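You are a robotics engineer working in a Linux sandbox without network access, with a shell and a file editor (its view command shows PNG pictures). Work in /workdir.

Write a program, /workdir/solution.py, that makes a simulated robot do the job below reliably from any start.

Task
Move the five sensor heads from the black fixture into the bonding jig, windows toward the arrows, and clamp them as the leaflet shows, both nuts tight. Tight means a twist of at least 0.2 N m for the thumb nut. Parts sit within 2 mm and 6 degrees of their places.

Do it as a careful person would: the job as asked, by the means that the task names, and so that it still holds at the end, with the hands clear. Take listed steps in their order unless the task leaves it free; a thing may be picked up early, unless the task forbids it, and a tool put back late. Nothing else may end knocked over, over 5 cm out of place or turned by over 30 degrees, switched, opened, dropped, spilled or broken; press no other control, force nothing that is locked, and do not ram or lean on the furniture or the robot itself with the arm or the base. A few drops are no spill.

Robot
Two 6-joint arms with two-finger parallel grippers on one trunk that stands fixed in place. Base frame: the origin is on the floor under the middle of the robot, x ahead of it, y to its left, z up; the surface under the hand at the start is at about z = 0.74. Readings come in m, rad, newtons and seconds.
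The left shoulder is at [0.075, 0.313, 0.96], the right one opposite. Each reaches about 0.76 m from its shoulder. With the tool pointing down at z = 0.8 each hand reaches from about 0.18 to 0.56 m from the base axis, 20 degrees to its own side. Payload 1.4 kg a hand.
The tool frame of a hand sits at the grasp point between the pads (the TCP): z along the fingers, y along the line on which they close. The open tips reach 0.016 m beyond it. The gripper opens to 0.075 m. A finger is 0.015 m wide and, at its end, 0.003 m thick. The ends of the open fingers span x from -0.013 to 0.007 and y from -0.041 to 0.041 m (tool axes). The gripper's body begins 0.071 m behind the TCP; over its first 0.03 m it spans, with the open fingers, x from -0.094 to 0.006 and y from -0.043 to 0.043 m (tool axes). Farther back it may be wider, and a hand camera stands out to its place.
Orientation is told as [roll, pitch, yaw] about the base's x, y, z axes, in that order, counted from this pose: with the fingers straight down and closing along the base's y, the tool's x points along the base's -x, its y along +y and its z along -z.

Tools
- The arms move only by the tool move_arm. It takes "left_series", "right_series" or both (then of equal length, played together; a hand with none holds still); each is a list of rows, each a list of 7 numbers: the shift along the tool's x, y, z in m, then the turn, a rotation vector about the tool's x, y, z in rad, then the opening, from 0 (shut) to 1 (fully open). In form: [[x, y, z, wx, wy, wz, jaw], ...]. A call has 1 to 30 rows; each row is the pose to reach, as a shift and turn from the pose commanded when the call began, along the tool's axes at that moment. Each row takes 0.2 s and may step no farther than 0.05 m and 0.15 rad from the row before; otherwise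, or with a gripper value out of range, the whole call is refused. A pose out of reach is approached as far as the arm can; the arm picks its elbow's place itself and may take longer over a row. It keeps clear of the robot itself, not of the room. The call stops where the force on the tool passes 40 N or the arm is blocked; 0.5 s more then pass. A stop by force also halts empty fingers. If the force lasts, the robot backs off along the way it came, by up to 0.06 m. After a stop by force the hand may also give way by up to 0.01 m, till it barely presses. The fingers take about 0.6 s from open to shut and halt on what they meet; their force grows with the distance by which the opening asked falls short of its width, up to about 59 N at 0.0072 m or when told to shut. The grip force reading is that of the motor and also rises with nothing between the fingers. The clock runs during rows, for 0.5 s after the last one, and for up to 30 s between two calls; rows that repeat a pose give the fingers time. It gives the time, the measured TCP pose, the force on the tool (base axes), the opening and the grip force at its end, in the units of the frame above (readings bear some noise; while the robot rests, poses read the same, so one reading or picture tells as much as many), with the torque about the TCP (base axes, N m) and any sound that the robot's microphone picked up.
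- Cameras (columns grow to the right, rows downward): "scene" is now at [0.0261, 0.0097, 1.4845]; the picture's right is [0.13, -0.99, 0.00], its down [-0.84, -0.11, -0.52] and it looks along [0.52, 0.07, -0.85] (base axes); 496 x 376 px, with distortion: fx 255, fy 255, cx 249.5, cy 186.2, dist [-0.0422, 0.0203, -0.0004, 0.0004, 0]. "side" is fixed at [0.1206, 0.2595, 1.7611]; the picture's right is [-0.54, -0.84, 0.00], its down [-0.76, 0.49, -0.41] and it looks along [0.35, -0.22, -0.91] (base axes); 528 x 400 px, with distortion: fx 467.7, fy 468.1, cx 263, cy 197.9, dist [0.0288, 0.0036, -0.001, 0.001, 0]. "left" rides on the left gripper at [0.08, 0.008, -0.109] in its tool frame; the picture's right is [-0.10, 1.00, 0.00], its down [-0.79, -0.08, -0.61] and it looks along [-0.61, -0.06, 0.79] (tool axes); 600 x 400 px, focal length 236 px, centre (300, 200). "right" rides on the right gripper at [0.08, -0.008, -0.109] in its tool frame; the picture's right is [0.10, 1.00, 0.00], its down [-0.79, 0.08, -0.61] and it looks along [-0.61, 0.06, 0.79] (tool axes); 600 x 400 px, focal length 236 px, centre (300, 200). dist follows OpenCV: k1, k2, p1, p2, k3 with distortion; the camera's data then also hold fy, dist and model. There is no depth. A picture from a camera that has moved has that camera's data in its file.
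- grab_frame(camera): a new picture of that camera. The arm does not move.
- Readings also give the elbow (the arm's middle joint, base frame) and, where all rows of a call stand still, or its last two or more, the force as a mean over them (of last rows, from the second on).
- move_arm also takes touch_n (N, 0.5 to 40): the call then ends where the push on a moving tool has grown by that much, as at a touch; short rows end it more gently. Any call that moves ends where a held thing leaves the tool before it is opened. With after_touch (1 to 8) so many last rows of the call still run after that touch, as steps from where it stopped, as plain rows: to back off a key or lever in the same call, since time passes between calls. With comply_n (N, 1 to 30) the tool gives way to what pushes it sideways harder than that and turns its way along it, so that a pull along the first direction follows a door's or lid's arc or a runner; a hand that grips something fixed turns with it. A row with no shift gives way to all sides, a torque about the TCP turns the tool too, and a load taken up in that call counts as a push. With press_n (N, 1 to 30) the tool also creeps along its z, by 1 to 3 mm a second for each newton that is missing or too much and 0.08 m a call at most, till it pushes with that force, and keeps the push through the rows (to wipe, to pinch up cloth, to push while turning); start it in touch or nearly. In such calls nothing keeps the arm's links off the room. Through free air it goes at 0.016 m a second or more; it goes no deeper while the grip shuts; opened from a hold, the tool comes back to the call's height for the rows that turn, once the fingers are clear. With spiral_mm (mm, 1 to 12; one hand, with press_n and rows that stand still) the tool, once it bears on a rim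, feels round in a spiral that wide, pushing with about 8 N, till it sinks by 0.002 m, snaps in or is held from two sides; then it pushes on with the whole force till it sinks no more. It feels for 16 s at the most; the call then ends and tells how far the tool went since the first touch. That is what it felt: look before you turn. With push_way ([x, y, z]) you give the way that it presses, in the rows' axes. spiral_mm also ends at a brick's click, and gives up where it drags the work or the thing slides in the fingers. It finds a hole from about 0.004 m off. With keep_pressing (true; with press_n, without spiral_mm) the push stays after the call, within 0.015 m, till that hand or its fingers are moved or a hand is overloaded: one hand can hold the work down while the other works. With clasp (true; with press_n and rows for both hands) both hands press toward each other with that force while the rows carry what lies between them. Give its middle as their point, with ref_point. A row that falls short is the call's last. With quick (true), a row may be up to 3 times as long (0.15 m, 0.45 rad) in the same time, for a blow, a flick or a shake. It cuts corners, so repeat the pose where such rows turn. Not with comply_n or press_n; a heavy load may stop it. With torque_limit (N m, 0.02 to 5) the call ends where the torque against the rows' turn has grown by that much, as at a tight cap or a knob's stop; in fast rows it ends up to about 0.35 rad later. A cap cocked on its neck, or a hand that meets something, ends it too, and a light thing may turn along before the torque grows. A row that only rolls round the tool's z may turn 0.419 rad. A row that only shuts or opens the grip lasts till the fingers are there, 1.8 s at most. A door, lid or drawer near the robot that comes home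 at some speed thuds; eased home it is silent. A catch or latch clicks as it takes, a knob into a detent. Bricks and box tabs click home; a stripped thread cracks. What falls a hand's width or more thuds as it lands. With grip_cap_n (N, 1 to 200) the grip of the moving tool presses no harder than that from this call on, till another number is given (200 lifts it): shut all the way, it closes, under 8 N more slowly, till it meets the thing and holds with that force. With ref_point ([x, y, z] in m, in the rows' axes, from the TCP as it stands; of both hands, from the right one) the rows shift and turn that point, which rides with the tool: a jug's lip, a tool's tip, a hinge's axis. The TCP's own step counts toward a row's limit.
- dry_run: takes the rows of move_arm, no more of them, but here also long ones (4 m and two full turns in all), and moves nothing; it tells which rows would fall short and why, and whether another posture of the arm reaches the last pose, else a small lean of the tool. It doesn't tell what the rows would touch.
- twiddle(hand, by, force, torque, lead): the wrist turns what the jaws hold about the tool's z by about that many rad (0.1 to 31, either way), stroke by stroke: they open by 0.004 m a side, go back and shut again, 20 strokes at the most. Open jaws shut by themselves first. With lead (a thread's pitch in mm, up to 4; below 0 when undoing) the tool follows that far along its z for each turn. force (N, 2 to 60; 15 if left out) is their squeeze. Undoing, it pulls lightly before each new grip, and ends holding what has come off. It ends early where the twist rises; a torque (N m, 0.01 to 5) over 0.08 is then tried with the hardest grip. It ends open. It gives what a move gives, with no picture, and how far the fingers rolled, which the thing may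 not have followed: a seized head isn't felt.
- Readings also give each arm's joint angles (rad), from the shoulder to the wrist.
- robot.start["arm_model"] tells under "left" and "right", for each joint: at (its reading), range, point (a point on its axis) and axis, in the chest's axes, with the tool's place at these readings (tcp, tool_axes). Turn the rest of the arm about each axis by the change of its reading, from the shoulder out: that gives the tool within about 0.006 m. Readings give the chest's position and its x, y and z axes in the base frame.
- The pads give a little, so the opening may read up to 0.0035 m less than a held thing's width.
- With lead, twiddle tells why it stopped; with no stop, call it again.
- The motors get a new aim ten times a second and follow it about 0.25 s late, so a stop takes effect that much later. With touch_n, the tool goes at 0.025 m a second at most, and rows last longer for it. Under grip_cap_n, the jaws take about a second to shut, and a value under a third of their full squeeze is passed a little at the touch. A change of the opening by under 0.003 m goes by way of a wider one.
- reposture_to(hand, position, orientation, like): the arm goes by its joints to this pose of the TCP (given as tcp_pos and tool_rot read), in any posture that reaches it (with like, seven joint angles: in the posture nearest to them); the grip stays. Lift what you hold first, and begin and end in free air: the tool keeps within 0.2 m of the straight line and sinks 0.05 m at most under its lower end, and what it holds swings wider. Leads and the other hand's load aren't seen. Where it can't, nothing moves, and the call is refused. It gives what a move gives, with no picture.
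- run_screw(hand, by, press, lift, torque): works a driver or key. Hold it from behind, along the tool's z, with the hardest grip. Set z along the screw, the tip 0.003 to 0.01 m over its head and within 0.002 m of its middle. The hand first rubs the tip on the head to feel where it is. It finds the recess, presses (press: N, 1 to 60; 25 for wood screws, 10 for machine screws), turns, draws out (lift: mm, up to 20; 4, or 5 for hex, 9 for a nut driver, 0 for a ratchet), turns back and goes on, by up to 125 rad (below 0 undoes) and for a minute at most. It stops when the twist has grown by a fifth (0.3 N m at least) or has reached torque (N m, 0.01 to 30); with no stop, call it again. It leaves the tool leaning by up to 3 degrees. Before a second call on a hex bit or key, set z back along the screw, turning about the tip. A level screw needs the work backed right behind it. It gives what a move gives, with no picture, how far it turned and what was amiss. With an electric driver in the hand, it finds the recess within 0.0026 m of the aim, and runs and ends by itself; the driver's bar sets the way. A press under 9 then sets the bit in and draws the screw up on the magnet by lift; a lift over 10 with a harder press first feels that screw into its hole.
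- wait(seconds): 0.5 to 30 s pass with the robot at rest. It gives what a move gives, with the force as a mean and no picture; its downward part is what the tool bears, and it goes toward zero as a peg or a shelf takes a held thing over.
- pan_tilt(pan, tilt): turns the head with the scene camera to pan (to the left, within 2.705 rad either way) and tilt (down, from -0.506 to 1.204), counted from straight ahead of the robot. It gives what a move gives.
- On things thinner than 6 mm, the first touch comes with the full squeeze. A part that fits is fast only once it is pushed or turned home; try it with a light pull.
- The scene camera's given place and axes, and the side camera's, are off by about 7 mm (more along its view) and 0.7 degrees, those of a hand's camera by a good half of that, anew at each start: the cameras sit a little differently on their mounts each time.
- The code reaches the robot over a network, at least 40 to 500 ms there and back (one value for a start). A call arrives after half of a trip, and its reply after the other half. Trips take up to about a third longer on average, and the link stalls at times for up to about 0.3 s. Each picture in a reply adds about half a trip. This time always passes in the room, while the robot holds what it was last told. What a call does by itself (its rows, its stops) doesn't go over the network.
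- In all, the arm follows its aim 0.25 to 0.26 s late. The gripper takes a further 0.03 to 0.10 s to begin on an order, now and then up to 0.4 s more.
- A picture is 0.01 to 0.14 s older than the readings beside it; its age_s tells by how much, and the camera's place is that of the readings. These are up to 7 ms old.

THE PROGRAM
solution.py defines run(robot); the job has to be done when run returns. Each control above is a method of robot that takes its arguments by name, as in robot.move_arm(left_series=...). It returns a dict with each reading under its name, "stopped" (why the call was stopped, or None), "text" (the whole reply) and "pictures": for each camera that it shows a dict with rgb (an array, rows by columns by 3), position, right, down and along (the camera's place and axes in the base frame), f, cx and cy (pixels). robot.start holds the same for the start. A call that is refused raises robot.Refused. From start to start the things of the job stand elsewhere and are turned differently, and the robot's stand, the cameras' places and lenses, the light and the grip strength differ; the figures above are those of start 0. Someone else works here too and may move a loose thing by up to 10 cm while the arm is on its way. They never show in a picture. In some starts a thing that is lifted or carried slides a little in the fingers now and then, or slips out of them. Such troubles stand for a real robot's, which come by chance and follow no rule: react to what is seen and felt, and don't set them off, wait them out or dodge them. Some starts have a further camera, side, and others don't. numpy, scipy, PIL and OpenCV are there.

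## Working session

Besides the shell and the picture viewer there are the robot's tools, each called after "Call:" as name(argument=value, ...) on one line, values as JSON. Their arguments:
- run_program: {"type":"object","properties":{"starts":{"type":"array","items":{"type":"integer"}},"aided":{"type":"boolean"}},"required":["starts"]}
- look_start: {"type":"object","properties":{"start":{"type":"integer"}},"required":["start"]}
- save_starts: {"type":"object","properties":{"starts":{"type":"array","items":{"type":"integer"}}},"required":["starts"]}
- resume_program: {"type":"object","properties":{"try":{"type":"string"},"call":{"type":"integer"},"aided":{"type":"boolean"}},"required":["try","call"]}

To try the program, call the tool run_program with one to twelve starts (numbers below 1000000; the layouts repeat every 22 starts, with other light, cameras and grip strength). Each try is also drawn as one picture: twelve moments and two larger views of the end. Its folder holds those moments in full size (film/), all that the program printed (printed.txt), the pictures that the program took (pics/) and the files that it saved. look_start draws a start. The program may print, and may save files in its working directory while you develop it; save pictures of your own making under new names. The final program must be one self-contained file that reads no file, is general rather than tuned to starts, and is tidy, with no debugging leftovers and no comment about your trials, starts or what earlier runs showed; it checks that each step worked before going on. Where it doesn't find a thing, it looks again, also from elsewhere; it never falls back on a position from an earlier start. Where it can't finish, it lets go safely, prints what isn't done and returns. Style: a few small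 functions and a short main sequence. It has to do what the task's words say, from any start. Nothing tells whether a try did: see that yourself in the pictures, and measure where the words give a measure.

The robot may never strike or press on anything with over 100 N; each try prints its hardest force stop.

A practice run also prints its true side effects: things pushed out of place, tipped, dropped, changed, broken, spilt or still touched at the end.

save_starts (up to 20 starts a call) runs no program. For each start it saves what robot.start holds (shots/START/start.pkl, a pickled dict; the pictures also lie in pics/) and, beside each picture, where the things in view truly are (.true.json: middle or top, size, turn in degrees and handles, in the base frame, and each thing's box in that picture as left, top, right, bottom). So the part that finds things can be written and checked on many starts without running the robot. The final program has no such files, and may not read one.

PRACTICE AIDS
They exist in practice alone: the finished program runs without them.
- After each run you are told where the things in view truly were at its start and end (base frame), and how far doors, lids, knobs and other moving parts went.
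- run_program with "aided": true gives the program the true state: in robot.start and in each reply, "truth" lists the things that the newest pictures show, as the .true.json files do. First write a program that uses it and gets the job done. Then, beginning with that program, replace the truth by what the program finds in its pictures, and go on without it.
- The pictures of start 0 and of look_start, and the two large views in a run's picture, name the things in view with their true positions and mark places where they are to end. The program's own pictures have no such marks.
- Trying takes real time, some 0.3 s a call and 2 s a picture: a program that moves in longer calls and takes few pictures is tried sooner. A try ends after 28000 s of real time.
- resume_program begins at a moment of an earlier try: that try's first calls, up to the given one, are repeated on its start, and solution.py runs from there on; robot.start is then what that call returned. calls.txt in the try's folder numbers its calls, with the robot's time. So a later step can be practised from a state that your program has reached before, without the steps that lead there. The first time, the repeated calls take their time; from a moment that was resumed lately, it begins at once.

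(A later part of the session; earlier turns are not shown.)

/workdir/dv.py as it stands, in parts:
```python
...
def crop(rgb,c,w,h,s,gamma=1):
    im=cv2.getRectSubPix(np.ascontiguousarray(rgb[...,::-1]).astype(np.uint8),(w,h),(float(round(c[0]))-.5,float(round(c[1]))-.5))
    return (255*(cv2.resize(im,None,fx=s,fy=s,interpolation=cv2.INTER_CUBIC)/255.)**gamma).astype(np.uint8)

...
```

View /workdir/tmp/a.png

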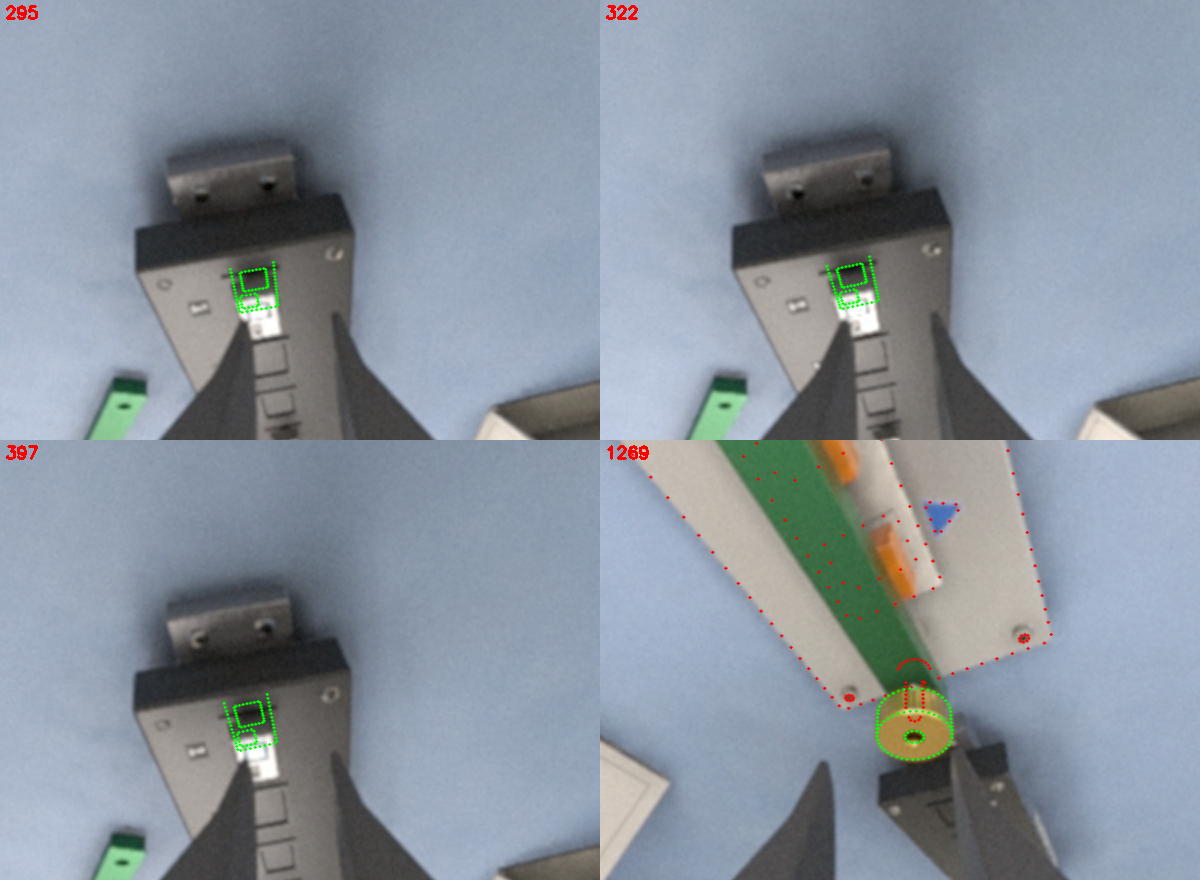

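```bash
cd /workdir && cmp solution.py tmp/solution_059.py && echo same && python3 tmp/lint.py; wc -l solution.py; grep -nE "open\(|pickle|truth|imwrite|np\.save|np\.load|start [0-9]+" solution.py | head; sed -n 1,60p solution.py
```

```text
same
unused def run
undefined set()
long []
longest [(34, 'come_beside'), (27, 'insert'), (25, 'search'), (22, 'turn_down'), (22, 'locate'), (20, 'let_go'), (20, 'examine'), (18, 'run')]
[660, 33566]
1625 solution.py
"""Loads five sensor heads into the bonding jig and clamps them: heads, pads, bar, thumb nuts.

All places are told in the jig's frame: the origin is the middle of its plate's top, the arrows
point along -x, z is up. Poses are 4 x 4 matrices; units are m, rad, N and s.
"""
import functools
import itertools

import cv2
import numpy as np
from numpy.linalg import inv, norm
from scipy.spatial import ConvexHull
from scipy.spatial.transform import Rotation

MM, DEG = 1e-3, np.pi / 180
EX, EY, EZ = np.eye(3)
TABLE = -12 * MM


class Trouble(Exception):
    """A step did not work."""


# ---------------------------------------------------------------- geometry

def pose(shift=(0, 0, 0), turn=(0, 0, 0)):
    T = np.eye(4)
    T[:3, :3], T[:3, 3] = cv2.Rodrigues(np.array(turn, float))[0], shift
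    return T


def twist(T):
    """The shift and rotation vector of a pose."""
    return np.r_[T[:3, 3], Rotation.from_matrix(T[:3, :3]).as_rotvec()]


def apply(T, points):
    return np.asarray(points) @ T[:3, :3].T + T[:3, 3]


def carried(T):
    """Turns a small motion of a frame into that of a frame that rides on it at T."""
    R = T[:3, :3].T
    return np.block([[R, R @ np.cross(np.eye(3), T[:3, 3]).T], [0 * R, R]])


def flat(x, y, z, yaw=0.0):
    return pose((x, y, z), yaw * EZ)


def heading(T):
    return np.arctan2(T[1, 0], T[0, 0])


def tilt(T):
    return np.arctan2(np.hypot(T[0, 2], T[1, 2]), T[2, 2])


def wrapped(angle, period=2 * np.pi):
    return (angle + period / 2) % period - period / 2
```

```bash
cd /workdir && ls; ls tries 2>/dev/null | tail -30; tail -120 solution.py
```

```text
an.py
cal1.py
cal2.py
cal3.py
dv.py
fin.py
harness.py
lg.py
lib0.py
lp.py
lq.py
mk.py
mont.py
p1.py
p2.py
p3.py
pics
probes_b1.py
probes_fetch.py
probes_n1.py
probes_n2.py
probes_n3.py
probes_n4.py
probes_p4.py
probes_p5.py
probes_p6.py
probes_p7.py
probes_p8.py
probes_p9.py
probes_s1.py
probes_s2.py
probes_setup.py
runs
shots
solution.py
src
stack.py
start0
tmp
tr.py
trk.py
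tt.py
vis0.py
    one that the hand has missed twice comes late."""
    def rank(thing):
        misses = sum(norm((T - thing.pose)[:2, 3]) < .015 for T in bench.missed)
        return thing.kind is not kind, misses // 2, norm(thing.pose[:2, 3] - seat[:2, 3] + (.1, 0))

    strays = [thing for thing in bench.on_jig if thing.kind is kind and thing.seat is None]
    for things in bench.sightings():
        yield from strays + sorted((thing for thing in things if {thing.kind, kind} in ({kind}, {PAD, NUT})), key=rank)
        strays = []


def choose(bench, kind, seat):
    """The handiest part of a kind that can be taken, and its next move."""
    trouble = Trouble(f"no {kind.name} is to be seen")
    for thing in candidates(bench, kind, seat):
        try:
            if thing not in bench.on_jig:
                thing.kind = kind
                inspect(bench, thing)
            return thing, plan(bench, thing, seat)
        except Trouble as why:
            trouble = why
    raise trouble


def sits(thing, seat):
    """Whether a part sits right in a seat. The bar's tilt is told only along its length."""
    kind, T = thing.kind, thing.pose
    miss, turn = (T - seat)[:3, 3], wrapped(heading(T) - heading(seat), 2 * np.pi / len(kind.turns))
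    misses = norm(miss[:2]) / MM, miss[2] / MM, abs(turn) / DEG, (abs(T[2, 0]) if kind is BAR else tilt(T)) / DEG
    return np.less(misses, {BAR: (4, 1.5, 2, 2), NUT: (4, 3, 180, 8)}.get(kind, (1.7, .9, 4.5, 4))).all()


def check(bench, thing):
    """Looks which seat a part on the jig sits right in, if any. A stray that is not to be seen is forgotten."""
    astray, thing.seat = thing.seat is None, None
    if examine(bench, bench.nearest(thing), thing):
        thing.seat = next((k for k, (kind, seat) in enumerate(SEATS) if kind is thing.kind and sits(thing, seat)), None)
        thing.pose = settled(thing.pose)
    elif astray:
        bench.on_jig.remove(thing)


def review(bench):
    """Checks the strays, and the heads and pads that nothing lies on."""
    for thing in list(bench.on_jig):
        over = apply(thing.pose, (thing.kind.size[2] + 3 * MM) * EZ)
        bare = all(outside(solid(other.body()), over) > 2 * MM for other in bench.on_jig)
        if thing.seat is None or thing.seat < BAR_SEAT and bare:
            check(bench, thing)


def load(bench, k):
    """Brings a part to its seat, by way of a free spot if need be, and sees that it sits there."""
    kind, seat = SEATS[k]
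    thing, move = choose(bench, kind, seat)
    pick(bench, thing, move)
    if thing.kind is not kind or move.target[2, 3] < 0:
        return put_down(move.arm, move.target)
    head = (bench.seated[k - 5].pose - seat)[:2, 3] if kind is PAD else np.zeros(2)
    insert(bench, move.arm, flat(*.7 * head, 0) @ move.target)
    thing.seat = k
    check(bench, thing)
    if thing.seat != k:
        raise Trouble(f"the {kind.name} does not sit right")


def attempt(bench, step, *args):
    """Frees the hands, twice since a stop of one unsettles the other, and takes a step; tells whether it worked."""
    try:
        for arm in bench.arms * 2:
            let_go(bench, arm)
        step(bench, *args)
        return True
    except (Trouble, bench.robot.Refused) as trouble:
        print(f"Setback: {trouble}.")
        return False


def persist(bench, step, *args):
    return any(attempt(bench, step, *args) for _ in range(5))


def fill(bench, count):
    """Loads parts until the first count seats are taken; after a mishap it takes stock anew."""
    failures = np.zeros(count)
    while empty := [k for k in range(count) if k not in bench.seated]:
        failures[empty[0]] += 1
        if failures.max() > 9:
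            raise Trouble(f"no {SEATS[empty[0]][0].name} comes to its seat")
        if not attempt(bench, load, empty[0]):
            attempt(bench, take_stock)


def clamp(bench):
    """Runs one nut down to the bar, so that the bar stays level; then tightens the other, and the first."""
    first, second = (bench.seated[k] for k in NUT_SEATS)
    for nut, tight in (first, False), (second, True), (first, True):
        if not persist(bench, turn_down, nut, tight):
            raise Trouble("a thumb nut is not tight")


def run(robot):
    bench = None
    try:
        bench = Bench(robot)
        if not all(persist(bench, calibrate, arm) for arm in bench.arms):
            raise Trouble("a hand's camera does not find the jig")
        persist(bench, take_stock)
        fill(bench, BAR_SEAT)
        persist(bench, review)
        fill(bench, len(SEATS))
        clamp(bench)
        print("Done: five sensor heads are clamped in the jig, and both nuts are tight.")
    except (Trouble, robot.Refused) as trouble:
        missing = [kind.name for k, (kind, _) in enumerate(SEATS) if not bench or k not in bench.seated]
        counts = "".join(f"{missing.count(name)} x {name} not in place; " for name in dict.fromkeys(missing))
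        print(f"Not done ({trouble}): {counts}the nuts are not both tight.")
    if bench:
        persist(bench, Bench.park)
```

Call:
run_program(starts=[192,193,194,195,196,197,198,199,200,201,202,203])

```text
start 192: the program ran to its end; ended at 2015 s after 950 calls; force stops 0; side effects: none; picture: runs/061_start192/film.png
truly, at the start (base frame, m): sensor head middle [0.52, 0.363, 0.779], turned -90.0 degrees; pressure pad middle [0.429, -0.362, 0.745], turned -23.0 degrees; sensor head middle [0.52, 0.324, 0.779], turned -90.0 degrees; pressure pad middle [0.588, -0.156, 0.745], turned -95.0 degrees; sensor head middle [0.52, 0.285, 0.779], turned -90.0 degrees; pressure pad middle [0.455, -0.305, 0.745], turned 12.0 degrees; sensor head middle [0.52, 0.246, 0.779], turned -90.0 degrees; pressure pad middle [0.664, -0.013, 0.745], turned 111.0 degrees; sensor head middle [0.52, 0.207, 0.779], turned -90.0 degrees; pressure pad middle [0.4, -0.141, 0.745], turned -90.0 degrees; clamp bar middle [0.302, 0.088, 0.745], turned 76.0 degrees; thumb nut middle [0.357, -0.079, 0.747], turned 24.0 degrees; thumb nut middle [0.574, -0.257, 0.751], turned 125.0 degrees; kitting tray middle [0.541, -0.353, 0.744], turned -90.0 degrees
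truly, at the end (base frame, m): sensor head middle [0.5, 0.072, 0.761], turned 0.0 degrees; pressure pad middle [0.5, 0.072, 0.767], turned 0.0 degrees; sensor head middle [0.5, 0.036, 0.761], turned 0.0 degrees; pressure pad middle [0.5, 0.0, 0.767], turned -180.0 degrees; sensor head middle [0.5, 0.0, 0.761], turned 0.0 degrees; pressure pad middle [0.5, 0.036, 0.767], turned 0.0 degrees; sensor head middle [0.5, -0.036, 0.761], turned 0.0 degrees; pressure pad middle [0.5, -0.036, 0.767], turned -179.0 degrees; sensor head middle [0.5, -0.072, 0.761], turned 0.0 degrees; pressure pad middle [0.5, -0.072, 0.767], turned -180.0 degrees; clamp bar middle [0.499, 0.001, 0.779], turned 90.0 degrees; thumb nut middle [0.5, -0.108, 0.791], turned -32.0 degrees; thumb nut middle [0.5, 0.108, 0.791], turned 165.0 degrees
Done: five sensor heads are clamped in the jig, and both nuts are tight.

start 193: the program ran to its end; ended at 2772 s after 1260 calls; force stops 0; side effects: none; picture: runs/061_start193/film.png
truly, at the start (base frame, m): sensor head middle [0.52, 0.413, 0.779], turned -90.0 degrees; pressure pad middle [0.372, 0.107, 0.745], turned -169.0 degrees; sensor head middle [0.52, 0.374, 0.779], turned -90.0 degrees; pressure pad middle [0.661, -0.153, 0.745], turned 16.0 degrees; sensor head middle [0.52, 0.335, 0.779], turned -90.0 degrees; pressure pad middle [0.343, -0.099, 0.745], turned 165.0 degrees; sensor head middle [0.52, 0.296, 0.779], turned -90.0 degrees; pressure pad middle [0.319, -0.286, 0.745], turned 55.0 degrees; sensor head middle [0.52, 0.257, 0.779], turned -90.0 degrees; pressure pad middle [0.397, -0.052, 0.745], turned -159.0 degrees; clamp bar middle [0.61, 0.142, 0.745], turned -97.0 degrees; thumb nut middle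 [0.462, -0.28, 0.751], turned -90.0 degrees; thumb nut middle [0.634, -0.084, 0.747], turned -48.0 degrees; kitting tray middle [0.505, -0.255, 0.744], turned -90.0 degrees
truly, at the end (base frame, m): sensor head middle [0.5, 0.122, 0.761], turned 0.0 degrees; pressure pad middle [0.5, 0.014, 0.767], turned 180.0 degrees; sensor head middle [0.5, 0.086, 0.761], turned 0.0 degrees; pressure pad middle [0.5, 0.086, 0.767], turned 0.0 degrees; sensor head middle [0.5, 0.05, 0.761], turned 0.0 degrees; pressure pad middle [0.5, 0.05, 0.767], turned 180.0 degrees; sensor head middle [0.5, 0.014, 0.761], turned 0.0 degrees; pressure pad middle [0.5, 0.122, 0.767], turned 0.0 degrees; sensor head middle [0.5, -0.022, 0.761], turned 0.0 degrees; pressure pad middle [0.5, -0.022, 0.767], turned 180.0 degrees; clamp bar middle [0.5, 0.051, 0.779], turned -90.0 degrees; thumb nut middle [0.5, 0.158, 0.791], turned -49.0 degrees; thumb nut middle [0.5, -0.058, 0.791], turned -70.0 degrees
Setback: the sensor head does not sit right.
Setback: the fingers did not shut on the sensor head.
Setback: the fingers did not shut on the sensor head.
Done: five sensor heads are clamped in the jig, and both nuts are tight.

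start 194: the program ran to its end; ended at 2219 s after 973 calls; force stops 0; side effects: none; picture: runs/061_start194/film.png
truly, at the start (base frame, m): sensor head middle [0.52, 0.363, 0.779], turned -90.0 degrees; pressure pad middle [0.365, 0.041, 0.745], turned 176.0 degrees; sensor head middle [0.52, 0.324, 0.779], turned -90.0 degrees; pressure pad middle [0.317, -0.356, 0.745], turned -83.0 degrees; sensor head middle [0.52, 0.285, 0.779], turned -90.0 degrees; pressure pad middle [0.381, -0.093, 0.745], turned -91.0 degrees; sensor head middle [0.52, 0.246, 0.779], turned -90.0 degrees; pressure pad middle [0.543, -0.326, 0.749], turned 49.0 degrees; sensor head middle [0.52, 0.207, 0.779], turned -90.0 degrees; pressure pad middle [0.362, -0.308, 0.745], turned 152.0 degrees; clamp bar middle [0.633, 0.095, 0.745], turned 77.0 degrees; thumb nut middle [0.654, -0.194, 0.747], turned -31.0 degrees; thumb nut middle [0.394, -0.038, 0.747], turned 74.0 degrees; kitting tray middle [0.525, -0.325, 0.744], turned -88.0 degrees
truly, at the end (base frame, m): sensor head middle [0.5, 0.072, 0.761], turned 0.0 degrees; pressure pad middle [0.5, -0.036, 0.767], turned -180.0 degrees; sensor head middle [0.5, 0.036, 0.761], turned 0.0 degrees; pressure pad middle [0.5, 0.072, 0.767], turned 0.0 degrees; sensor head middle [0.5, 0.0, 0.761], turned 0.0 degrees; pressure pad middle [0.5, -0.072, 0.767], turned -180.0 degrees; sensor head middle [0.5, -0.036, 0.761], turned 0.0 degrees; pressure pad middle [0.5, 0.037, 0.767], turned 0.0 degrees; sensor head middle [0.5, -0.072, 0.761], turned 0.0 degrees; pressure pad middle [0.5, 0.0, 0.767], turned -180.0 degrees; clamp bar middle [0.5, -0.001, 0.779], turned 90.0 degrees; thumb nut middle [0.5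, 0.108, 0.791], turned -19.0 degrees; thumb nut middle [0.5, -0.108, 0.791], turned 17.0 degrees
Setback: the right arm stopped: stopped in row 11 (right hand): the held thing left the tool; the commanded pose is now the measured one.
Done: five sensor heads are clamped in the jig, and both nuts are tight.

start 195: the program ran to its end; ended at 2226 s after 1002 calls; force stops 0; side effects: none; picture: runs/061_start195/film.png
truly, at the start (base frame, m): sensor head middle [0.52, 0.363, 0.779], turned -90.0 degrees; pressure pad middle [0.652, -0.391, 0.745], turned -35.0 degrees; sensor head middle [0.52, 0.324, 0.779], turned -90.0 degrees; pressure pad middle [0.396, -0.319, 0.745], turned 177.0 degrees; sensor head middle [0.52, 0.285, 0.779], turned -90.0 degrees; pressure pad middle [0.411, 0.049, 0.745], turned 45.0 degrees; sensor head middle [0.52, 0.246, 0.779], turned -90.0 degrees; pressure pad middle [0.354, -0.023, 0.745], turned -36.0 degrees; sensor head middle [0.52, 0.207, 0.779], turned -90.0 degrees; pressure pad middle [0.49, -0.337, 0.749], turned -122.0 degrees; clamp bar middle [0.639, -0.109, 0.745], turned 87.0 degrees; thumb nut middle [0.313, -0.221, 0.747], turned -15.0 degrees; thumb nut middle [0.292, -0.282, 0.747], turned -18.0 degrees; kitting tray middle [0.505, -0.305, 0.744], turned -90.0 degrees
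truly, at the end (base frame, m): sensor head middle [0.5, 0.072, 0.761], turned 0.0 degrees; pressure pad middle [0.5, 0.072, 0.767], turned 0.0 degrees; sensor head middle [0.5, 0.036, 0.761], turned 0.0 degrees; pressure pad middle [0.5, 0.0, 0.767], turned 180.0 degrees; sensor head middle [0.5, 0.0, 0.761], turned 0.0 degrees; pressure pad middle [0.5, -0.036, 0.767], turned 0.0 degrees; sensor head middle [0.5, -0.036, 0.761], turned 0.0 degrees; pressure pad middle [0.5, -0.072, 0.767], turned 1.0 degrees; sensor head middle [0.5, -0.072, 0.761], turned 0.0 degrees; pressure pad middle [0.5, 0.036, 0.767], turned 179.0 degrees; clamp bar middle [0.499, -0.001, 0.779], turned 90.0 degrees; thumb nut middle [0.5, -0.108, 0.791], turned -58.0 degrees; thumb nut middle [0.5, 0.108, 0.791], turned 85.0 degrees; kitting tray middle [0.505, -0.305, 0.744], turned -90.0 degrees
Done: five sensor heads are clamped in the jig, and both nuts are tight.

start 196: the program ran to its end; ended at 2175 s after 1010 calls; force stops 0; side effects: none; picture: runs/061_start196/film.png
truly, at the start (base frame, m): sensor head middle [0.52, 0.413, 0.779], turned -90.0 degrees; pressure pad middle [0.415, -0.031, 0.745], turned -151.0 degrees; sensor head middle [0.52, 0.374, 0.779], turned -90.0 degrees; pressure pad middle [0.586, -0.106, 0.745], turned -14.0 degrees; sensor head middle [0.52, 0.335, 0.779], turned -90.0 degrees; pressure pad middle [0.318, -0.089, 0.745], turned -93.0 degrees; sensor head middle [0.52, 0.296, 0.779], turned -90.0 degrees; pressure pad middle [0.633, -0.151, 0.745], turned 166.0 degrees; sensor head middle [0.52, 0.257, 0.779], turned -90.0 degrees; pressure pad middle [0.538, -0.203, 0.749], turned 64.0 degrees; clamp bar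 middle [0.61, 0.117, 0.745], turned -81.0 degrees; thumb nut middle [0.524, -0.337, 0.751], turned 24.0 degrees; thumb nut middle [0.299, -0.329, 0.747], turned 78.0 degrees; kitting tray middle [0.505, -0.255, 0.744], turned -90.0 degrees
truly, at the end (base frame, m): sensor head middle [0.5, 0.122, 0.761], turned 0.0 degrees; pressure pad middle [0.5, -0.022, 0.767], turned 180.0 degrees; sensor head middle [0.5, 0.086, 0.761], turned 0.0 degrees; pressure pad middle [0.5, 0.05, 0.767], turned 0.0 degrees; sensor head middle [0.5, 0.05, 0.761], turned 0.0 degrees; pressure pad middle [0.5, 0.014, 0.767], turned 0.0 degrees; sensor head middle [0.5, 0.014, 0.761], turned 0.0 degrees; pressure pad middle [0.5, 0.122, 0.767], turned -180.0 degrees; sensor head middle [0.5, -0.022, 0.761], turned 0.0 degrees; pressure pad middle [0.5, 0.086, 0.767], turned 0.0 degrees; clamp bar middle [0.5, 0.049, 0.779], turned -90.0 degrees; thumb nut middle [0.5, 0.158, 0.791], turned 66.0 degrees; thumb nut middle [0.5, -0.058, 0.791], turned 22.0 degrees
Setback: the left arm stopped: stopped in row 8 (left hand): the held thing left the tool; the commanded pose is now the measured one.
Setback: not all parts are within easy reach.
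Done: five sensor heads are clamped in the jig, and both nuts are tight.

start 197: the program ran to its end; ended at 2184 s after 990 calls; force stops 0; side effects: none; picture: runs/061_start197/film.png
truly, at the start (base frame, m): sensor head middle [0.52, 0.413, 0.779], turned -90.0 degrees; pressure pad middle [0.39, 0.041, 0.745], turned -79.0 degrees; sensor head middle [0.52, 0.374, 0.779], turned -90.0 degrees; pressure pad middle [0.35, -0.308, 0.745], turned -68.0 degrees; sensor head middle [0.52, 0.335, 0.779], turned -90.0 degrees; pressure pad middle [0.504, -0.251, 0.749], turned -156.0 degrees; sensor head middle [0.52, 0.296, 0.779], turned -90.0 degrees; pressure pad middle [0.407, -0.377, 0.745], turned 51.0 degrees; sensor head middle [0.52, 0.257, 0.779], turned -90.0 degrees; pressure pad middle [0.35, -0.37, 0.745], turned -83.0 degrees; clamp bar middle [0.607, 0.102, 0.745], turned -94.0 degrees; thumb nut middle [0.721, -0.189, 0.747], turned -104.0 degrees; thumb nut middle [0.298, -0.022, 0.747], turned -160.0 degrees; kitting tray middle [0.532, -0.281, 0.744], turned -90.0 degrees
truly, at the end (base frame, m): sensor head middle [0.5, 0.122, 0.761], turned 0.0 degrees; pressure pad middle [0.5, -0.022, 0.767], turned -180.0 degrees; sensor head middle [0.5, 0.086, 0.761], turned 0.0 degrees; pressure pad middle [0.5, 0.05, 0.767], turned 0.0 degrees; sensor head middle [0.5, 0.05, 0.761], turned 0.0 degrees; pressure pad middle [0.5, 0.014, 0.767], turned -180.0 degrees; sensor head middle [0.5, 0.014, 0.761], turned 0.0 degrees; pressure pad middle [0.5, 0.122, 0.767], turned 0.0 degrees; sensor head middle [0.5, -0.022, 0.761], turned 0.0 degrees; pressure pad middle [0.5, 0.087, 0.767], turned 0.0 degrees; clamp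 bar middle [0.5, 0.05, 0.779], turned -90.0 degrees; thumb nut middle [0.5, 0.158, 0.791], turned -42.0 degrees; thumb nut middle [0.5, -0.058, 0.791], turned 127.0 degrees
Setback: the pressure pad is not where it was.
Done: five sensor heads are clamped in the jig, and both nuts are tight.

start 198: the program ran to its end; ended at 2016 s after 951 calls; force stops 0; side effects: none; picture: runs/061_start198/film.png
truly, at the start (base frame, m): sensor head middle [0.52, 0.363, 0.779], turned -90.0 degrees; pressure pad middle [0.369, -0.23, 0.745], turned -71.0 degrees; sensor head middle [0.52, 0.324, 0.779], turned -90.0 degrees; pressure pad middle [0.394, -0.082, 0.745], turned 91.0 degrees; sensor head middle [0.52, 0.285, 0.779], turned -90.0 degrees; pressure pad middle [0.405, 0.021, 0.745], turned -106.0 degrees; sensor head middle [0.52, 0.246, 0.779], turned -90.0 degrees; pressure pad middle [0.658, -0.19, 0.745], turned 4.0 degrees; sensor head middle [0.52, 0.207, 0.779], turned -90.0 degrees; pressure pad middle [0.402, -0.14, 0.745], turned -145.0 degrees; clamp bar middle [0.625, 0.263, 0.745], turned 75.0 degrees; thumb nut middle [0.638, 0.033, 0.747], turned 29.0 degrees; thumb nut middle [0.406, -0.027, 0.747], turned -137.0 degrees; kitting tray middle [0.505, -0.305, 0.744], turned -90.0 degrees
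truly, at the end (base frame, m): sensor head middle [0.5, 0.072, 0.761], turned 0.0 degrees; pressure pad middle [0.5, 0.036, 0.767], turned 0.0 degrees; sensor head middle [0.5, 0.036, 0.761], turned 0.0 degrees; pressure pad middle [0.5, -0.072, 0.767], turned 0.0 degrees; sensor head middle [0.5, 0.0, 0.761], turned 0.0 degrees; pressure pad middle [0.5, -0.036, 0.767], turned -180.0 degrees; sensor head middle [0.5, -0.036, 0.761], turned 0.0 degrees; pressure pad middle [0.5, 0.072, 0.767], turned 0.0 degrees; sensor head middle [0.5, -0.072, 0.761], turned 0.0 degrees; pressure pad middle [0.5, 0.0, 0.767], turned 180.0 degrees; clamp bar middle [0.5, -0.001, 0.779], turned -90.0 degrees; thumb nut middle [0.5, 0.108, 0.791], turned 42.0 degrees; thumb nut middle [0.5, -0.108, 0.791], turned 174.0 degrees
Setback: the thumb nut is not where it was.
Setback: not all parts are within easy reach.
Done: five sensor heads are clamped in the jig, and both nuts are tight.

start 199: the program ran to its end; ended at 2282 s after 1154 calls; force stops 0; side effects: none; picture: runs/061_start199/film.png
truly, at the start (base frame, m): sensor head middle [0.57, 0.363, 0.779], turned -90.0 degrees; pressure pad middle [0.44, 0.002, 0.745], turned -19.0 degrees; sensor head middle [0.57, 0.324, 0.779], turned -90.0 degrees; pressure pad middle [0.704, -0.029, 0.745], turned -81.0 degrees; sensor head middle [0.57, 0.285, 0.779], turned -90.0 degrees; pressure pad middle [0.461, -0.247, 0.745], turned 63.0 degrees; sensor head middle [0.57, 0.246, 0.779], turned -90.0 degrees; pressure pad middle [0.545, -0.223, 0.749], turned 83.0 degrees; sensor head middle [0.57, 0.207, 0.779], turned -90.0 degrees; pressure pad middle [0.56, -0.366, 0.749], turned -46.0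 degrees; clamp bar middle [0.648, 0.038, 0.745], turned -85.0 degrees; thumb nut middle [0.661, -0.126, 0.747], turned 128.0 degrees; thumb nut middle [0.384, -0.114, 0.747], turned -159.0 degrees; kitting tray middle [0.575, -0.321, 0.744], turned -92.0 degrees
truly, at the end (base frame, m): sensor head middle [0.55, 0.072, 0.761], turned 0.0 degrees; pressure pad middle [0.55, -0.071, 0.767], turned 0.0 degrees; sensor head middle [0.55, 0.036, 0.761], turned 0.0 degrees; pressure pad middle [0.55, -0.035, 0.767], turned 180.0 degrees; sensor head middle [0.55, 0.0, 0.761], turned 0.0 degrees; pressure pad middle [0.55, 0.036, 0.767], turned 0.0 degrees; sensor head middle [0.55, -0.036, 0.761], turned 0.0 degrees; pressure pad middle [0.55, 0.0, 0.767], turned 0.0 degrees; sensor head middle [0.55, -0.072, 0.761], turned 0.0 degrees; pressure pad middle [0.55, 0.072, 0.767], turned 0.0 degrees; clamp bar middle [0.549, 0.0, 0.779], turned -90.0 degrees; thumb nut middle [0.55, 0.108, 0.791], turned 157.0 degrees; thumb nut middle [0.55, -0.108, 0.791], turned 155.0 degrees
Setback: the clamp bar is not where it was.
Setback: not all parts are within easy reach.
Setback: the fingers did not shut on the sensor head.
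Done: five sensor heads are clamped in the jig, and both nuts are tight.

start 200: the program ran to its end; ended at 2364 s after 1120 calls; force stops 0; side effects: none; picture: runs/061_start200/film.png
truly, at the start (base frame, m): sensor head middle [0.52, 0.463, 0.779], turned -90.0 degrees; pressure pad middle [0.265, -0.097, 0.745], turned 159.0 degrees; sensor head middle [0.52, 0.424, 0.779], turned -90.0 degrees; pressure pad middle [0.62, 0.082, 0.745], turned -101.0 degrees; sensor head middle [0.52, 0.385, 0.779], turned -90.0 degrees; pressure pad middle [0.583, -0.045, 0.745], turned 147.0 degrees; sensor head middle [0.52, 0.346, 0.779], turned -90.0 degrees; pressure pad middle [0.635, -0.007, 0.745], turned 130.0 degrees; sensor head middle [0.52, 0.307, 0.779], turned -90.0 degrees; pressure pad middle [0.312, -0.001, 0.745], turned -102.0 degrees; clamp bar middle [0.364, 0.323, 0.745], turned -92.0 degrees; thumb nut middle [0.673, -0.181, 0.747], turned -60.0 degrees; thumb nut middle [0.34, 0.086, 0.747], turned 134.0 degrees; kitting tray middle [0.505, -0.205, 0.744], turned -90.0 degrees
truly, at the end (base frame, m): sensor head middle [0.5, 0.172, 0.761], turned 0.0 degrees; pressure pad middle [0.5, 0.172, 0.767], turned 180.0 degrees; sensor head middle [0.5, 0.136, 0.761], turned 0.0 degrees; pressure pad middle [0.5, 0.1, 0.767], turned -180.0 degrees; sensor head middle [0.5, 0.1, 0.761], turned 0.0 degrees; pressure pad middle [0.5, 0.136, 0.767], turned 180.0 degrees; sensor head middle [0.5, 0.064, 0.761], turned 0.0 degrees; pressure pad middle [0.5, 0.028, 0.767], turned 180.0 degrees; sensor head middle [0.5, 0.028, 0.761], turned 0.0 degrees; pressure pad middle [0.5, 0.064, 0.767], turned 0.0 degrees; clamp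 bar middle [0.5, 0.099, 0.779], turned 90.0 degrees; thumb nut middle [0.5, 0.208, 0.791], turned -34.0 degrees; thumb nut middle [0.5, -0.008, 0.791], turned 110.0 degrees
Setback: the left arm stopped: stopped in row 4 (left hand): the held thing left the tool; the commanded pose is now the measured one.
Done: five sensor heads are clamped in the jig, and both nuts are tight.

start 201: the program ran to its end; ended at 2264 s after 1018 calls; force stops 0; side effects: none; picture: runs/061_start201/film.png
truly, at the start (base frame, m): sensor head middle [0.52, 0.363, 0.779], turned -90.0 degrees; pressure pad middle [0.376, -0.001, 0.745], turned 119.0 degrees; sensor head middle [0.52, 0.324, 0.779], turned -90.0 degrees; pressure pad middle [0.686, -0.162, 0.745], turned -143.0 degrees; sensor head middle [0.52, 0.285, 0.779], turned -90.0 degrees; pressure pad middle [0.319, -0.207, 0.745], turned 70.0 degrees; sensor head middle [0.52, 0.246, 0.779], turned -90.0 degrees; pressure pad middle [0.644, -0.191, 0.745], turned -83.0 degrees; sensor head middle [0.529, 0.174, 0.757], turned -177.0 degrees; pressure pad middle [0.348, -0.116, 0.745], turned 149.0 degrees; clamp bar middle [0.593, -0.035, 0.745], turned -83.0 degrees; thumb nut middle [0.452, -0.261, 0.751], turned 59.0 degrees; thumb nut middle [0.526, -0.461, 0.747], turned -22.0 degrees; kitting tray middle [0.505, -0.305, 0.744], turned -90.0 degrees
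truly, at the end (base frame, m): pressure pad middle [0.5, -0.036, 0.767], turned 0.0 degrees; pressure pad middle [0.5, -0.072, 0.767], turned -180.0 degrees; sensor head middle [0.5, 0.0, 0.761], turned 0.0 degrees; pressure pad middle [0.5, 0.036, 0.767], turned 1.0 degrees; sensor head middle [0.5, -0.036, 0.761], turned 0.0 degrees; pressure pad middle [0.5, 0.072, 0.767], turned 0.0 degrees; sensor head middle [0.5, -0.072, 0.761], turned 0.0 degrees; pressure pad middle [0.5, 0.0, 0.767], turned -180.0 degrees; clamp bar middle [0.5, -0.001, 0.779], turned -90.0 degrees; thumb nut middle [0.5, -0.108, 0.791], turned 47.0 degrees; thumb nut middle [0.5, 0.108, 0.791], turned 29.0 degrees
Done: five sensor heads are clamped in the jig, and both nuts are tight.

start 202: the program ran to its end; ended at 1933 s after 933 calls; force stops 0; side effects: none; picture: runs/061_start202/film.png
truly, at the start (base frame, m): sensor head middle [0.52, 0.513, 0.779], turned -90.0 degrees; pressure pad middle [0.694, -0.198, 0.745], turned -131.0 degrees; sensor head middle [0.52, 0.474, 0.779], turned -90.0 degrees; pressure pad middle [0.403, 0.237, 0.745], turned 153.0 degrees; sensor head middle [0.52, 0.435, 0.779], turned -90.0 degrees; pressure pad middle [0.485, -0.132, 0.749], turned -157.0 degrees; sensor head middle [0.52, 0.396, 0.779], turned -90.0 degrees; pressure pad middle [0.462, -0.097, 0.749], turned -75.0 degrees; sensor head middle [0.52, 0.357, 0.779], turned -90.0 degrees; pressure pad middle [0.423, -0.06, 0.749], turned -151.0 degrees; clamp bar middle [0.579, 0.062, 0.745], turned -91.0 degrees; thumb nut middle [0.411, -0.013, 0.751], turned 110.0 degrees; thumb nut middle [0.355, -0.04, 0.751], turned 137.0 degrees; kitting tray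 middle [0.387, -0.073, 0.744], turned -57.0 degrees
truly, at the end (base frame, m): sensor head middle [0.5, 0.222, 0.761], turned 0.0 degrees; pressure pad middle [0.5, 0.078, 0.767], turned 0.0 degrees; sensor head middle [0.5, 0.186, 0.761], turned 0.0 degrees; pressure pad middle [0.5, 0.114, 0.767], turned -180.0 degrees; sensor head middle [0.5, 0.15, 0.761], turned 0.0 degrees; pressure pad middle [0.5, 0.222, 0.767], turned -180.0 degrees; sensor head middle [0.5, 0.114, 0.761], turned 0.0 degrees; pressure pad middle [0.5, 0.186, 0.767], turned -1.0 degrees; sensor head middle [0.5, 0.078, 0.761], turned 0.0 degrees; pressure pad middle [0.5, 0.15, 0.767], turned 180.0 degrees; clamp bar middle [0.5, 0.149, 0.779], turned -90.0 degrees; thumb nut middle [0.5, 0.042, 0.791], turned 33.0 degrees; thumb nut middle [0.5, 0.258, 0.791], turned 166.0 degrees
Done: five sensor heads are clamped in the jig, and both nuts are tight.

start 203: the program ran to its end; ended at 2121 s after 1049 calls; force stops 0; side effects: none; picture: runs/061_start203/film.png
truly, at the start (base frame, m): sensor head middle [0.52, 0.413, 0.779], turned -90.0 degrees; pressure pad middle [0.59, -0.431, 0.745], turned 108.0 degrees; sensor head middle [0.52, 0.374, 0.779], turned -90.0 degrees; pressure pad middle [0.404, 0.148, 0.745], turned 165.0 degrees; sensor head middle [0.52, 0.335, 0.779], turned -90.0 degrees; pressure pad middle [0.276, -0.274, 0.745], turned -132.0 degrees; sensor head middle [0.52, 0.296, 0.779], turned -90.0 degrees; pressure pad middle [0.385, -0.034, 0.745], turned -1.0 degrees; sensor head middle [0.52, 0.257, 0.779], turned -90.0 degrees; pressure pad middle [0.357, -0.348, 0.745], turned 132.0 degrees; clamp bar middle [0.623,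 0.184, 0.745], turned -64.0 degrees; thumb nut middle [0.636, -0.109, 0.747], turned 93.0 degrees; thumb nut middle [0.564, -0.213, 0.751], turned -51.0 degrees; kitting tray middle [0.505, -0.255, 0.744], turned -90.0 degrees
truly, at the end (base frame, m): sensor head middle [0.5, 0.122, 0.761], turned 0.0 degrees; pressure pad middle [0.5, 0.122, 0.767], turned -180.0 degrees; sensor head middle [0.5, 0.086, 0.761], turned 0.0 degrees; pressure pad middle [0.5, 0.014, 0.767], turned 180.0 degrees; sensor head middle [0.5, 0.05, 0.761], turned 0.0 degrees; pressure pad middle [0.5, 0.05, 0.767], turned -180.0 degrees; sensor head middle [0.5, 0.014, 0.761], turned 0.0 degrees; pressure pad middle [0.5, -0.022, 0.767], turned 0.0 degrees; sensor head middle [0.5, -0.022, 0.761], turned 0.0 degrees; pressure pad middle [0.5, 0.087, 0.767], turned 180.0 degrees; clamp bar middle [0.5, 0.05, 0.779], turned -90.0 degrees; thumb nut middle [0.5, 0.158, 0.791], turned 124.0 degrees; thumb nut middle [0.5, -0.058, 0.791], turned -47.0 degrees
Setback: the fingers did not shut on the sensor head.
Setback: the clamp bar is not where it was.
Done: five sensor heads are clamped in the jig, and both nuts are tight.
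```

View /workdir/runs/061_start201/film.png

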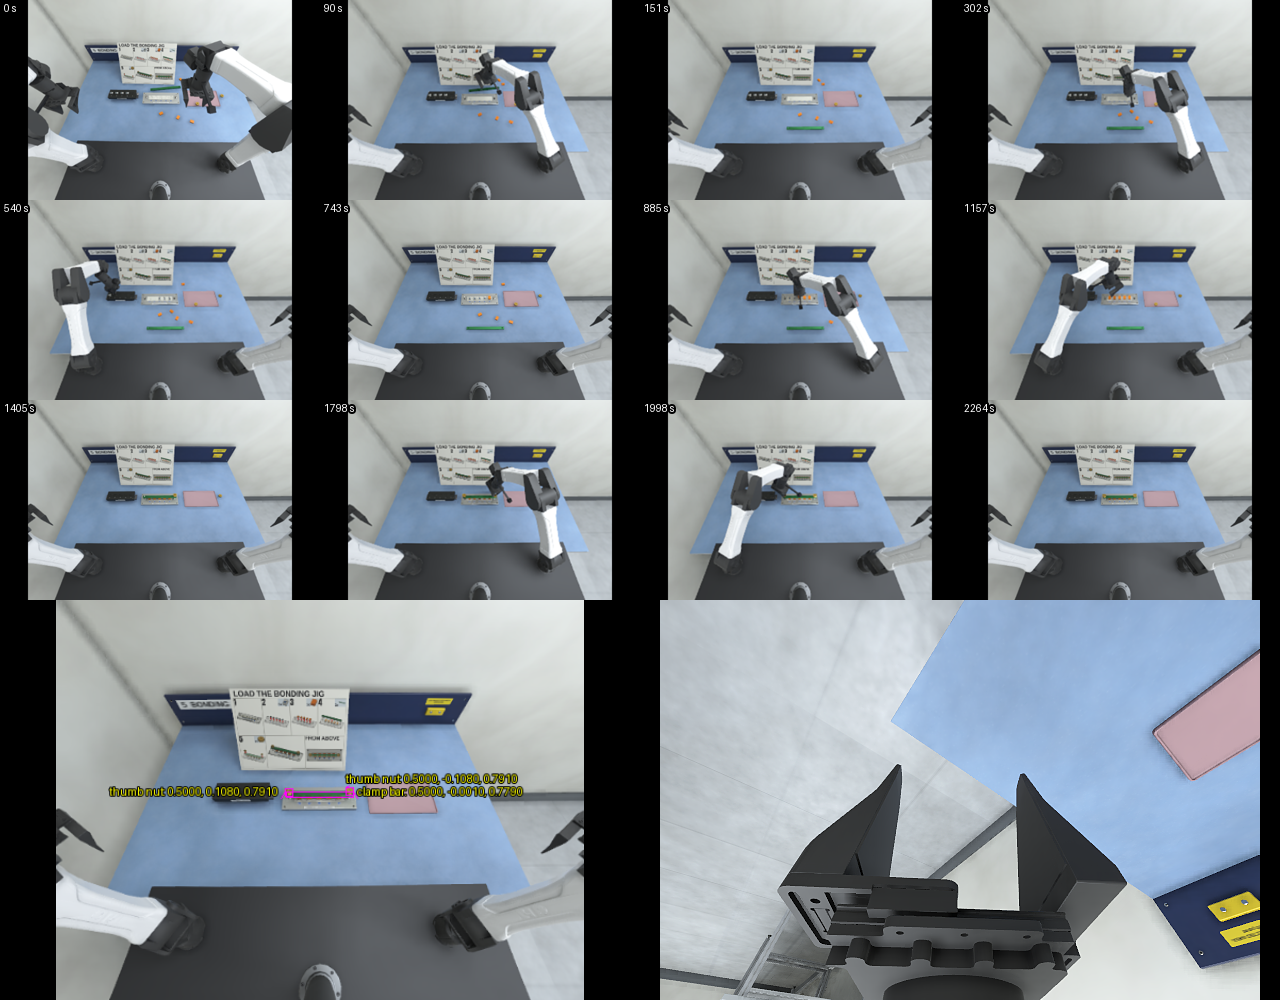

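```bash
cd /workdir && ls runs/061_start201 runs/061_start201/film; ls runs/061_start201/pics | wc -l; ls runs/061_start201/pics | tail -40; tail -30 runs/061_start201/calls.txt | cut -c1-220; cat runs/061_start201/printed.txt
```

```text
runs/061_start201:
calls.txt
film
film.png
pics
printed.txt
solution.py

runs/061_start201/film:
00_0s.png
01_90s.png
02_151s.png
03_302s.png
04_540s.png
05_743s.png
06_885s.png
07_1157s.png
08_1405s.png
09_1798s.png
10_1998s.png
11_2264s.png
596
873_right.json
873_right.png
891_right.json
891_right.png
908_right.json
908_right.png
913_right.json
913_right.png
915_right.json
915_right.png
920_left.json
920_left.png
922_left.json
922_left.png
924_left.json
924_left.png
926_left.json
926_left.png
928_left.json
928_left.png
929_left.json
929_left.png
937_left.json
937_left.png
944_left.json
944_left.png
951_left.json
951_left.png
958_left.json
958_left.png
965_left.json
965_left.png
973_left.json
973_left.png
980_left.json
980_left.png
987_left.json
987_left.png
994_left.json
994_left.png
989 2202.3 s move_arm
990 2202.6 s grab_frame
991 2207.7 s move_arm
992 2207.9 s grab_frame
993 2212.8 s move_arm
994 2213.1 s grab_frame
995 2216.0 s move_arm
996 2216.2 s grab_frame
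997 2220.4 s move_arm
998 2221.8 s move_arm
999 2222.1 s grab_frame
1000 2223.3 s grab_frame
1001 2226.9 s move_arm
1002 2228.5 s move_arm
1003 2230.1 s move_arm
1004 2231.7 s move_arm
1005 2233.3 s move_arm
1006 2234.9 s move_arm
1007 2236.5 s move_arm
1008 2238.1 s move_arm
1009 2239.7 s move_arm
1010 2241.2 s move_arm
1011 2243.8 s move_arm
1012 2246.2 s move_arm
1013 2249.2 s move_arm
1014 2249.5 s grab_frame
1015 2255.4 s move_arm
1016 2255.7 s grab_frame
1017 2260.5 s move_arm
1018 2264.1 s move_arm
Done: five sensor heads are clamped in the jig, and both nuts are tight.
```

```bash
cd /workdir && ls runs/061_start201/pics | grep png | sort -n | tr '\n' ' ' | cut -c1-4200; cat > tmp/m201.py <<'E'
import cv2,glob,numpy as np,os
fs=sorted(glob.glob('runs/061_start201/pics/*.png'),key=lambda f:int(os.path.basename(f).split('_')[0]))
print(len(fs))
a=cv2.imread('runs/061_start201/film/00_0s.png'); print(a.shape)
E
python3 tmp/m201.py
```

```text
000_left.png 000_right.png 000_scene.png 000_side.png 004_scene.png 008_left.png 010_left.png 013_left.png 015_left.png 018_left.png 020_left.png 027_right.png 030_right.png 032_right.png 035_right.png 037_right.png 040_right.png 044_scene.png 048_right.png 055_left.png 059_left.png 062_left.png 065_left.png 082_right.png 085_right.png 087_right.png 089_right.png 102_scene.png 105_left.png 108_left.png 111_left.png 114_left.png 116_left.png 127_scene.png 130_left.png 136_right.png 139_right.png 142_right.png 148_right.png 151_right.png 154_right.png 156_right.png 158_right.png 161_right.png 165_right.png 167_right.png 169_right.png 173_right.png 176_right.png 179_scene.png 182_left.png 184_left.png 187_left.png 191_left.png 196_left.png 199_left.png 202_left.png 204_left.png 207_left.png 209_left.png 211_left.png 219_right.png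 221_right.png 224_scene.png 226_left.png 228_left.png 231_left.png 234_left.png 237_left.png 241_left.png 246_left.png 249_left.png 251_left.png 253_left.png 257_left.png 259_left.png 261_left.png 265_left.png 267_left.png 271_scene.png 273_left.png 276_left.png 279_left.png 281_left.png 283_left.png 289_left.png 292_left.png 294_left.png 296_left.png 298_left.png 300_left.png 305_left.png 307_left.png 310_scene.png 312_left.png 315_left.png 318_left.png 321_left.png 323_left.png 325_left.png 327_left.png 333_left.png 335_left.png 337_left.png 339_left.png 342_left.png 344_left.png 348_left.png 351_left.png 354_scene.png 357_right.png 359_right.png 362_right.png 365_right.png 369_right.png 372_right.png 376_right.png 378_right.png 381_right.png 384_right.png 387_right.png 389_right.png 391_right.png 397_right.png 400_right.png 403_scene.png 406_left.png 411_right.png 414_right.png 417_right.png 423_right.png 426_right.png 428_right.png 431_right.png 434_right.png 437_right.png 440_right.png 442_right.png 449_right.png 451_right.png 454_scene.png 457_right.png 459_right.png 461_right.png 464_right.png 468_right.png 470_right.png 472_right.png 476_right.png 480_right.png 482_right.png 491_left.png 493_left.png 496_scene.png 499_right.png 501_right.png 504_right.png 506_right.png 511_right.png 513_right.png 516_right.png 521_right.png 525_right.png 527_right.png 529_right.png 532_right.png 534_right.png 536_right.png 539_right.png 541_right.png 543_right.png 545_right.png 547_right.png 557_left.png 559_left.png 562_scene.png 565_right.png 567_right.png 570_right.png 572_right.png 582_scene.png 585_left.png 587_left.png 589_left.png 593_left.png 596_left.png 598_left.png 601_left.png 603_left.png 606_left.png 608_left.png 615_left.png 617_left.png 622_right.png 624_right.png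 626_right.png 628_right.png 633_left.png 635_left.png 638_left.png 640_left.png 642_left.png 644_left.png 647_scene.png 650_right.png 652_right.png 655_right.png 657_right.png 663_right.png 666_right.png 669_right.png 671_right.png 673_right.png 675_right.png 683_left.png 685_left.png 688_scene.png 691_right.png 693_right.png 696_right.png 699_right.png 703_right.png 705_right.png 707_right.png 709_right.png 712_right.png 715_right.png 717_right.png 721_right.png 723_right.png 727_scene.png 729_right.png 731_right.png 734_right.png 737_right.png 739_right.png 750_scene.png 753_left.png 755_left.png 758_left.png 760_left.png 764_left.png 767_left.png 770_left.png 772_left.png 774_left.png 777_left.png 780_left.png 782_left.png 786_left.png 788_left.png 794_right.png 796_right.png 798_right.png 800_right.png 801_right.png 808_right.png 815_right.png 823_right.png 830_right.png 837_right.png 844_right.png 852_right.png 859_right.png 866_right.png 873_right.png 891_right.png 908_right.png 913_right.png 915_right.png 920_left.png 922_left.png 924_left.png 926_left.png 928_left.png 929_left.png 937_left.png 944_left.png 951_left.png 958_left.png 965_left.png 973_left.png 980_left.png 987_left.png 994_left.png 1001_left.png 1009_left.png 1026_left.png 1041_left.png 1043_left.png 1048_right.png 1050_right.png 1052_right.png 1054_right.png 1058_right.png 1059_right.png 1073_right.png 1075_right.png 
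298
(400, 640, 3)
```

Call:
look_start(start=201)

```text
time: 0.0
left_tcp_pos: [0.2692, 0.4515, 0.9738]
left_tool_rot: [-0.002, 0.002, 0.014]
left_force: [0.0, -0.9, -0.1]
left_wrist_torque: [0.02, 0.0, -0.03]
left_finger_gap: 0.075
left_finger_force: 0.0
left_joint angles: [-0.539, 0.091, 0.0, 1.756, 1.299, 1.571, -0.525]
left_elbow: [0.098, 0.323, 1.2229]
right_tcp_pos: [0.2939, -0.1542, 1.0168]
right_tool_rot: [0.016, 0.006, 0.014]
right_force: [-0.6, -0.2, -0.2]
right_wrist_torque: [0.01, -0.01, 0.03]
right_finger_gap: 0.075
right_finger_force: 0.2
right_joint angles: [0.475, 0.168, 0.0, 1.497, 1.475, 1.555, 0.463]
right_elbow: [0.1171, -0.2711, 1.2201]
chest position: [-0.0001, -0.0, 0.9601]
chest axes: [[1.0, 0.0004, 0.0], [-0.0004, 1.0, 0.0], [0.0, 0.0, 1.0]]
head pan, tilt: [0.021, 1.007]
pictures: runs/062_start201/pics/000_scene.png, runs/062_start201/pics/000_right.png, runs/062_start201/pics/000_left.png, runs/062_start201/pics/000_side.png
```

```bash
cd /workdir && cat > tmp/m201.py <<'E'
import cv2,numpy as np
P='runs/061_start201/pics/'
def g(n,crop=None,s=1):
    a=cv2.imread(P+n)
    if crop: a=a[crop[1]:crop[3],crop[0]:crop[2]]
    a=cv2.resize(a,(600,400),interpolation=cv2.INTER_CUBIC)
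    cv2.putText(a,n,(5,20),0,.6,(0,0,255),2); return a
ims=[g('000_side.png'),g('004_scene.png',(130,130,370,290)),g('351_left.png'),g('400_right.png'),g('1043_left.png'),g('1075_right.png')]
cv2.imwrite('tmp/m201.png',np.vstack([np.hstack(ims[i:i+2]) for i in (0,2,4)]))
E
python3 tmp/m201.py
```

```text
(no output)
```

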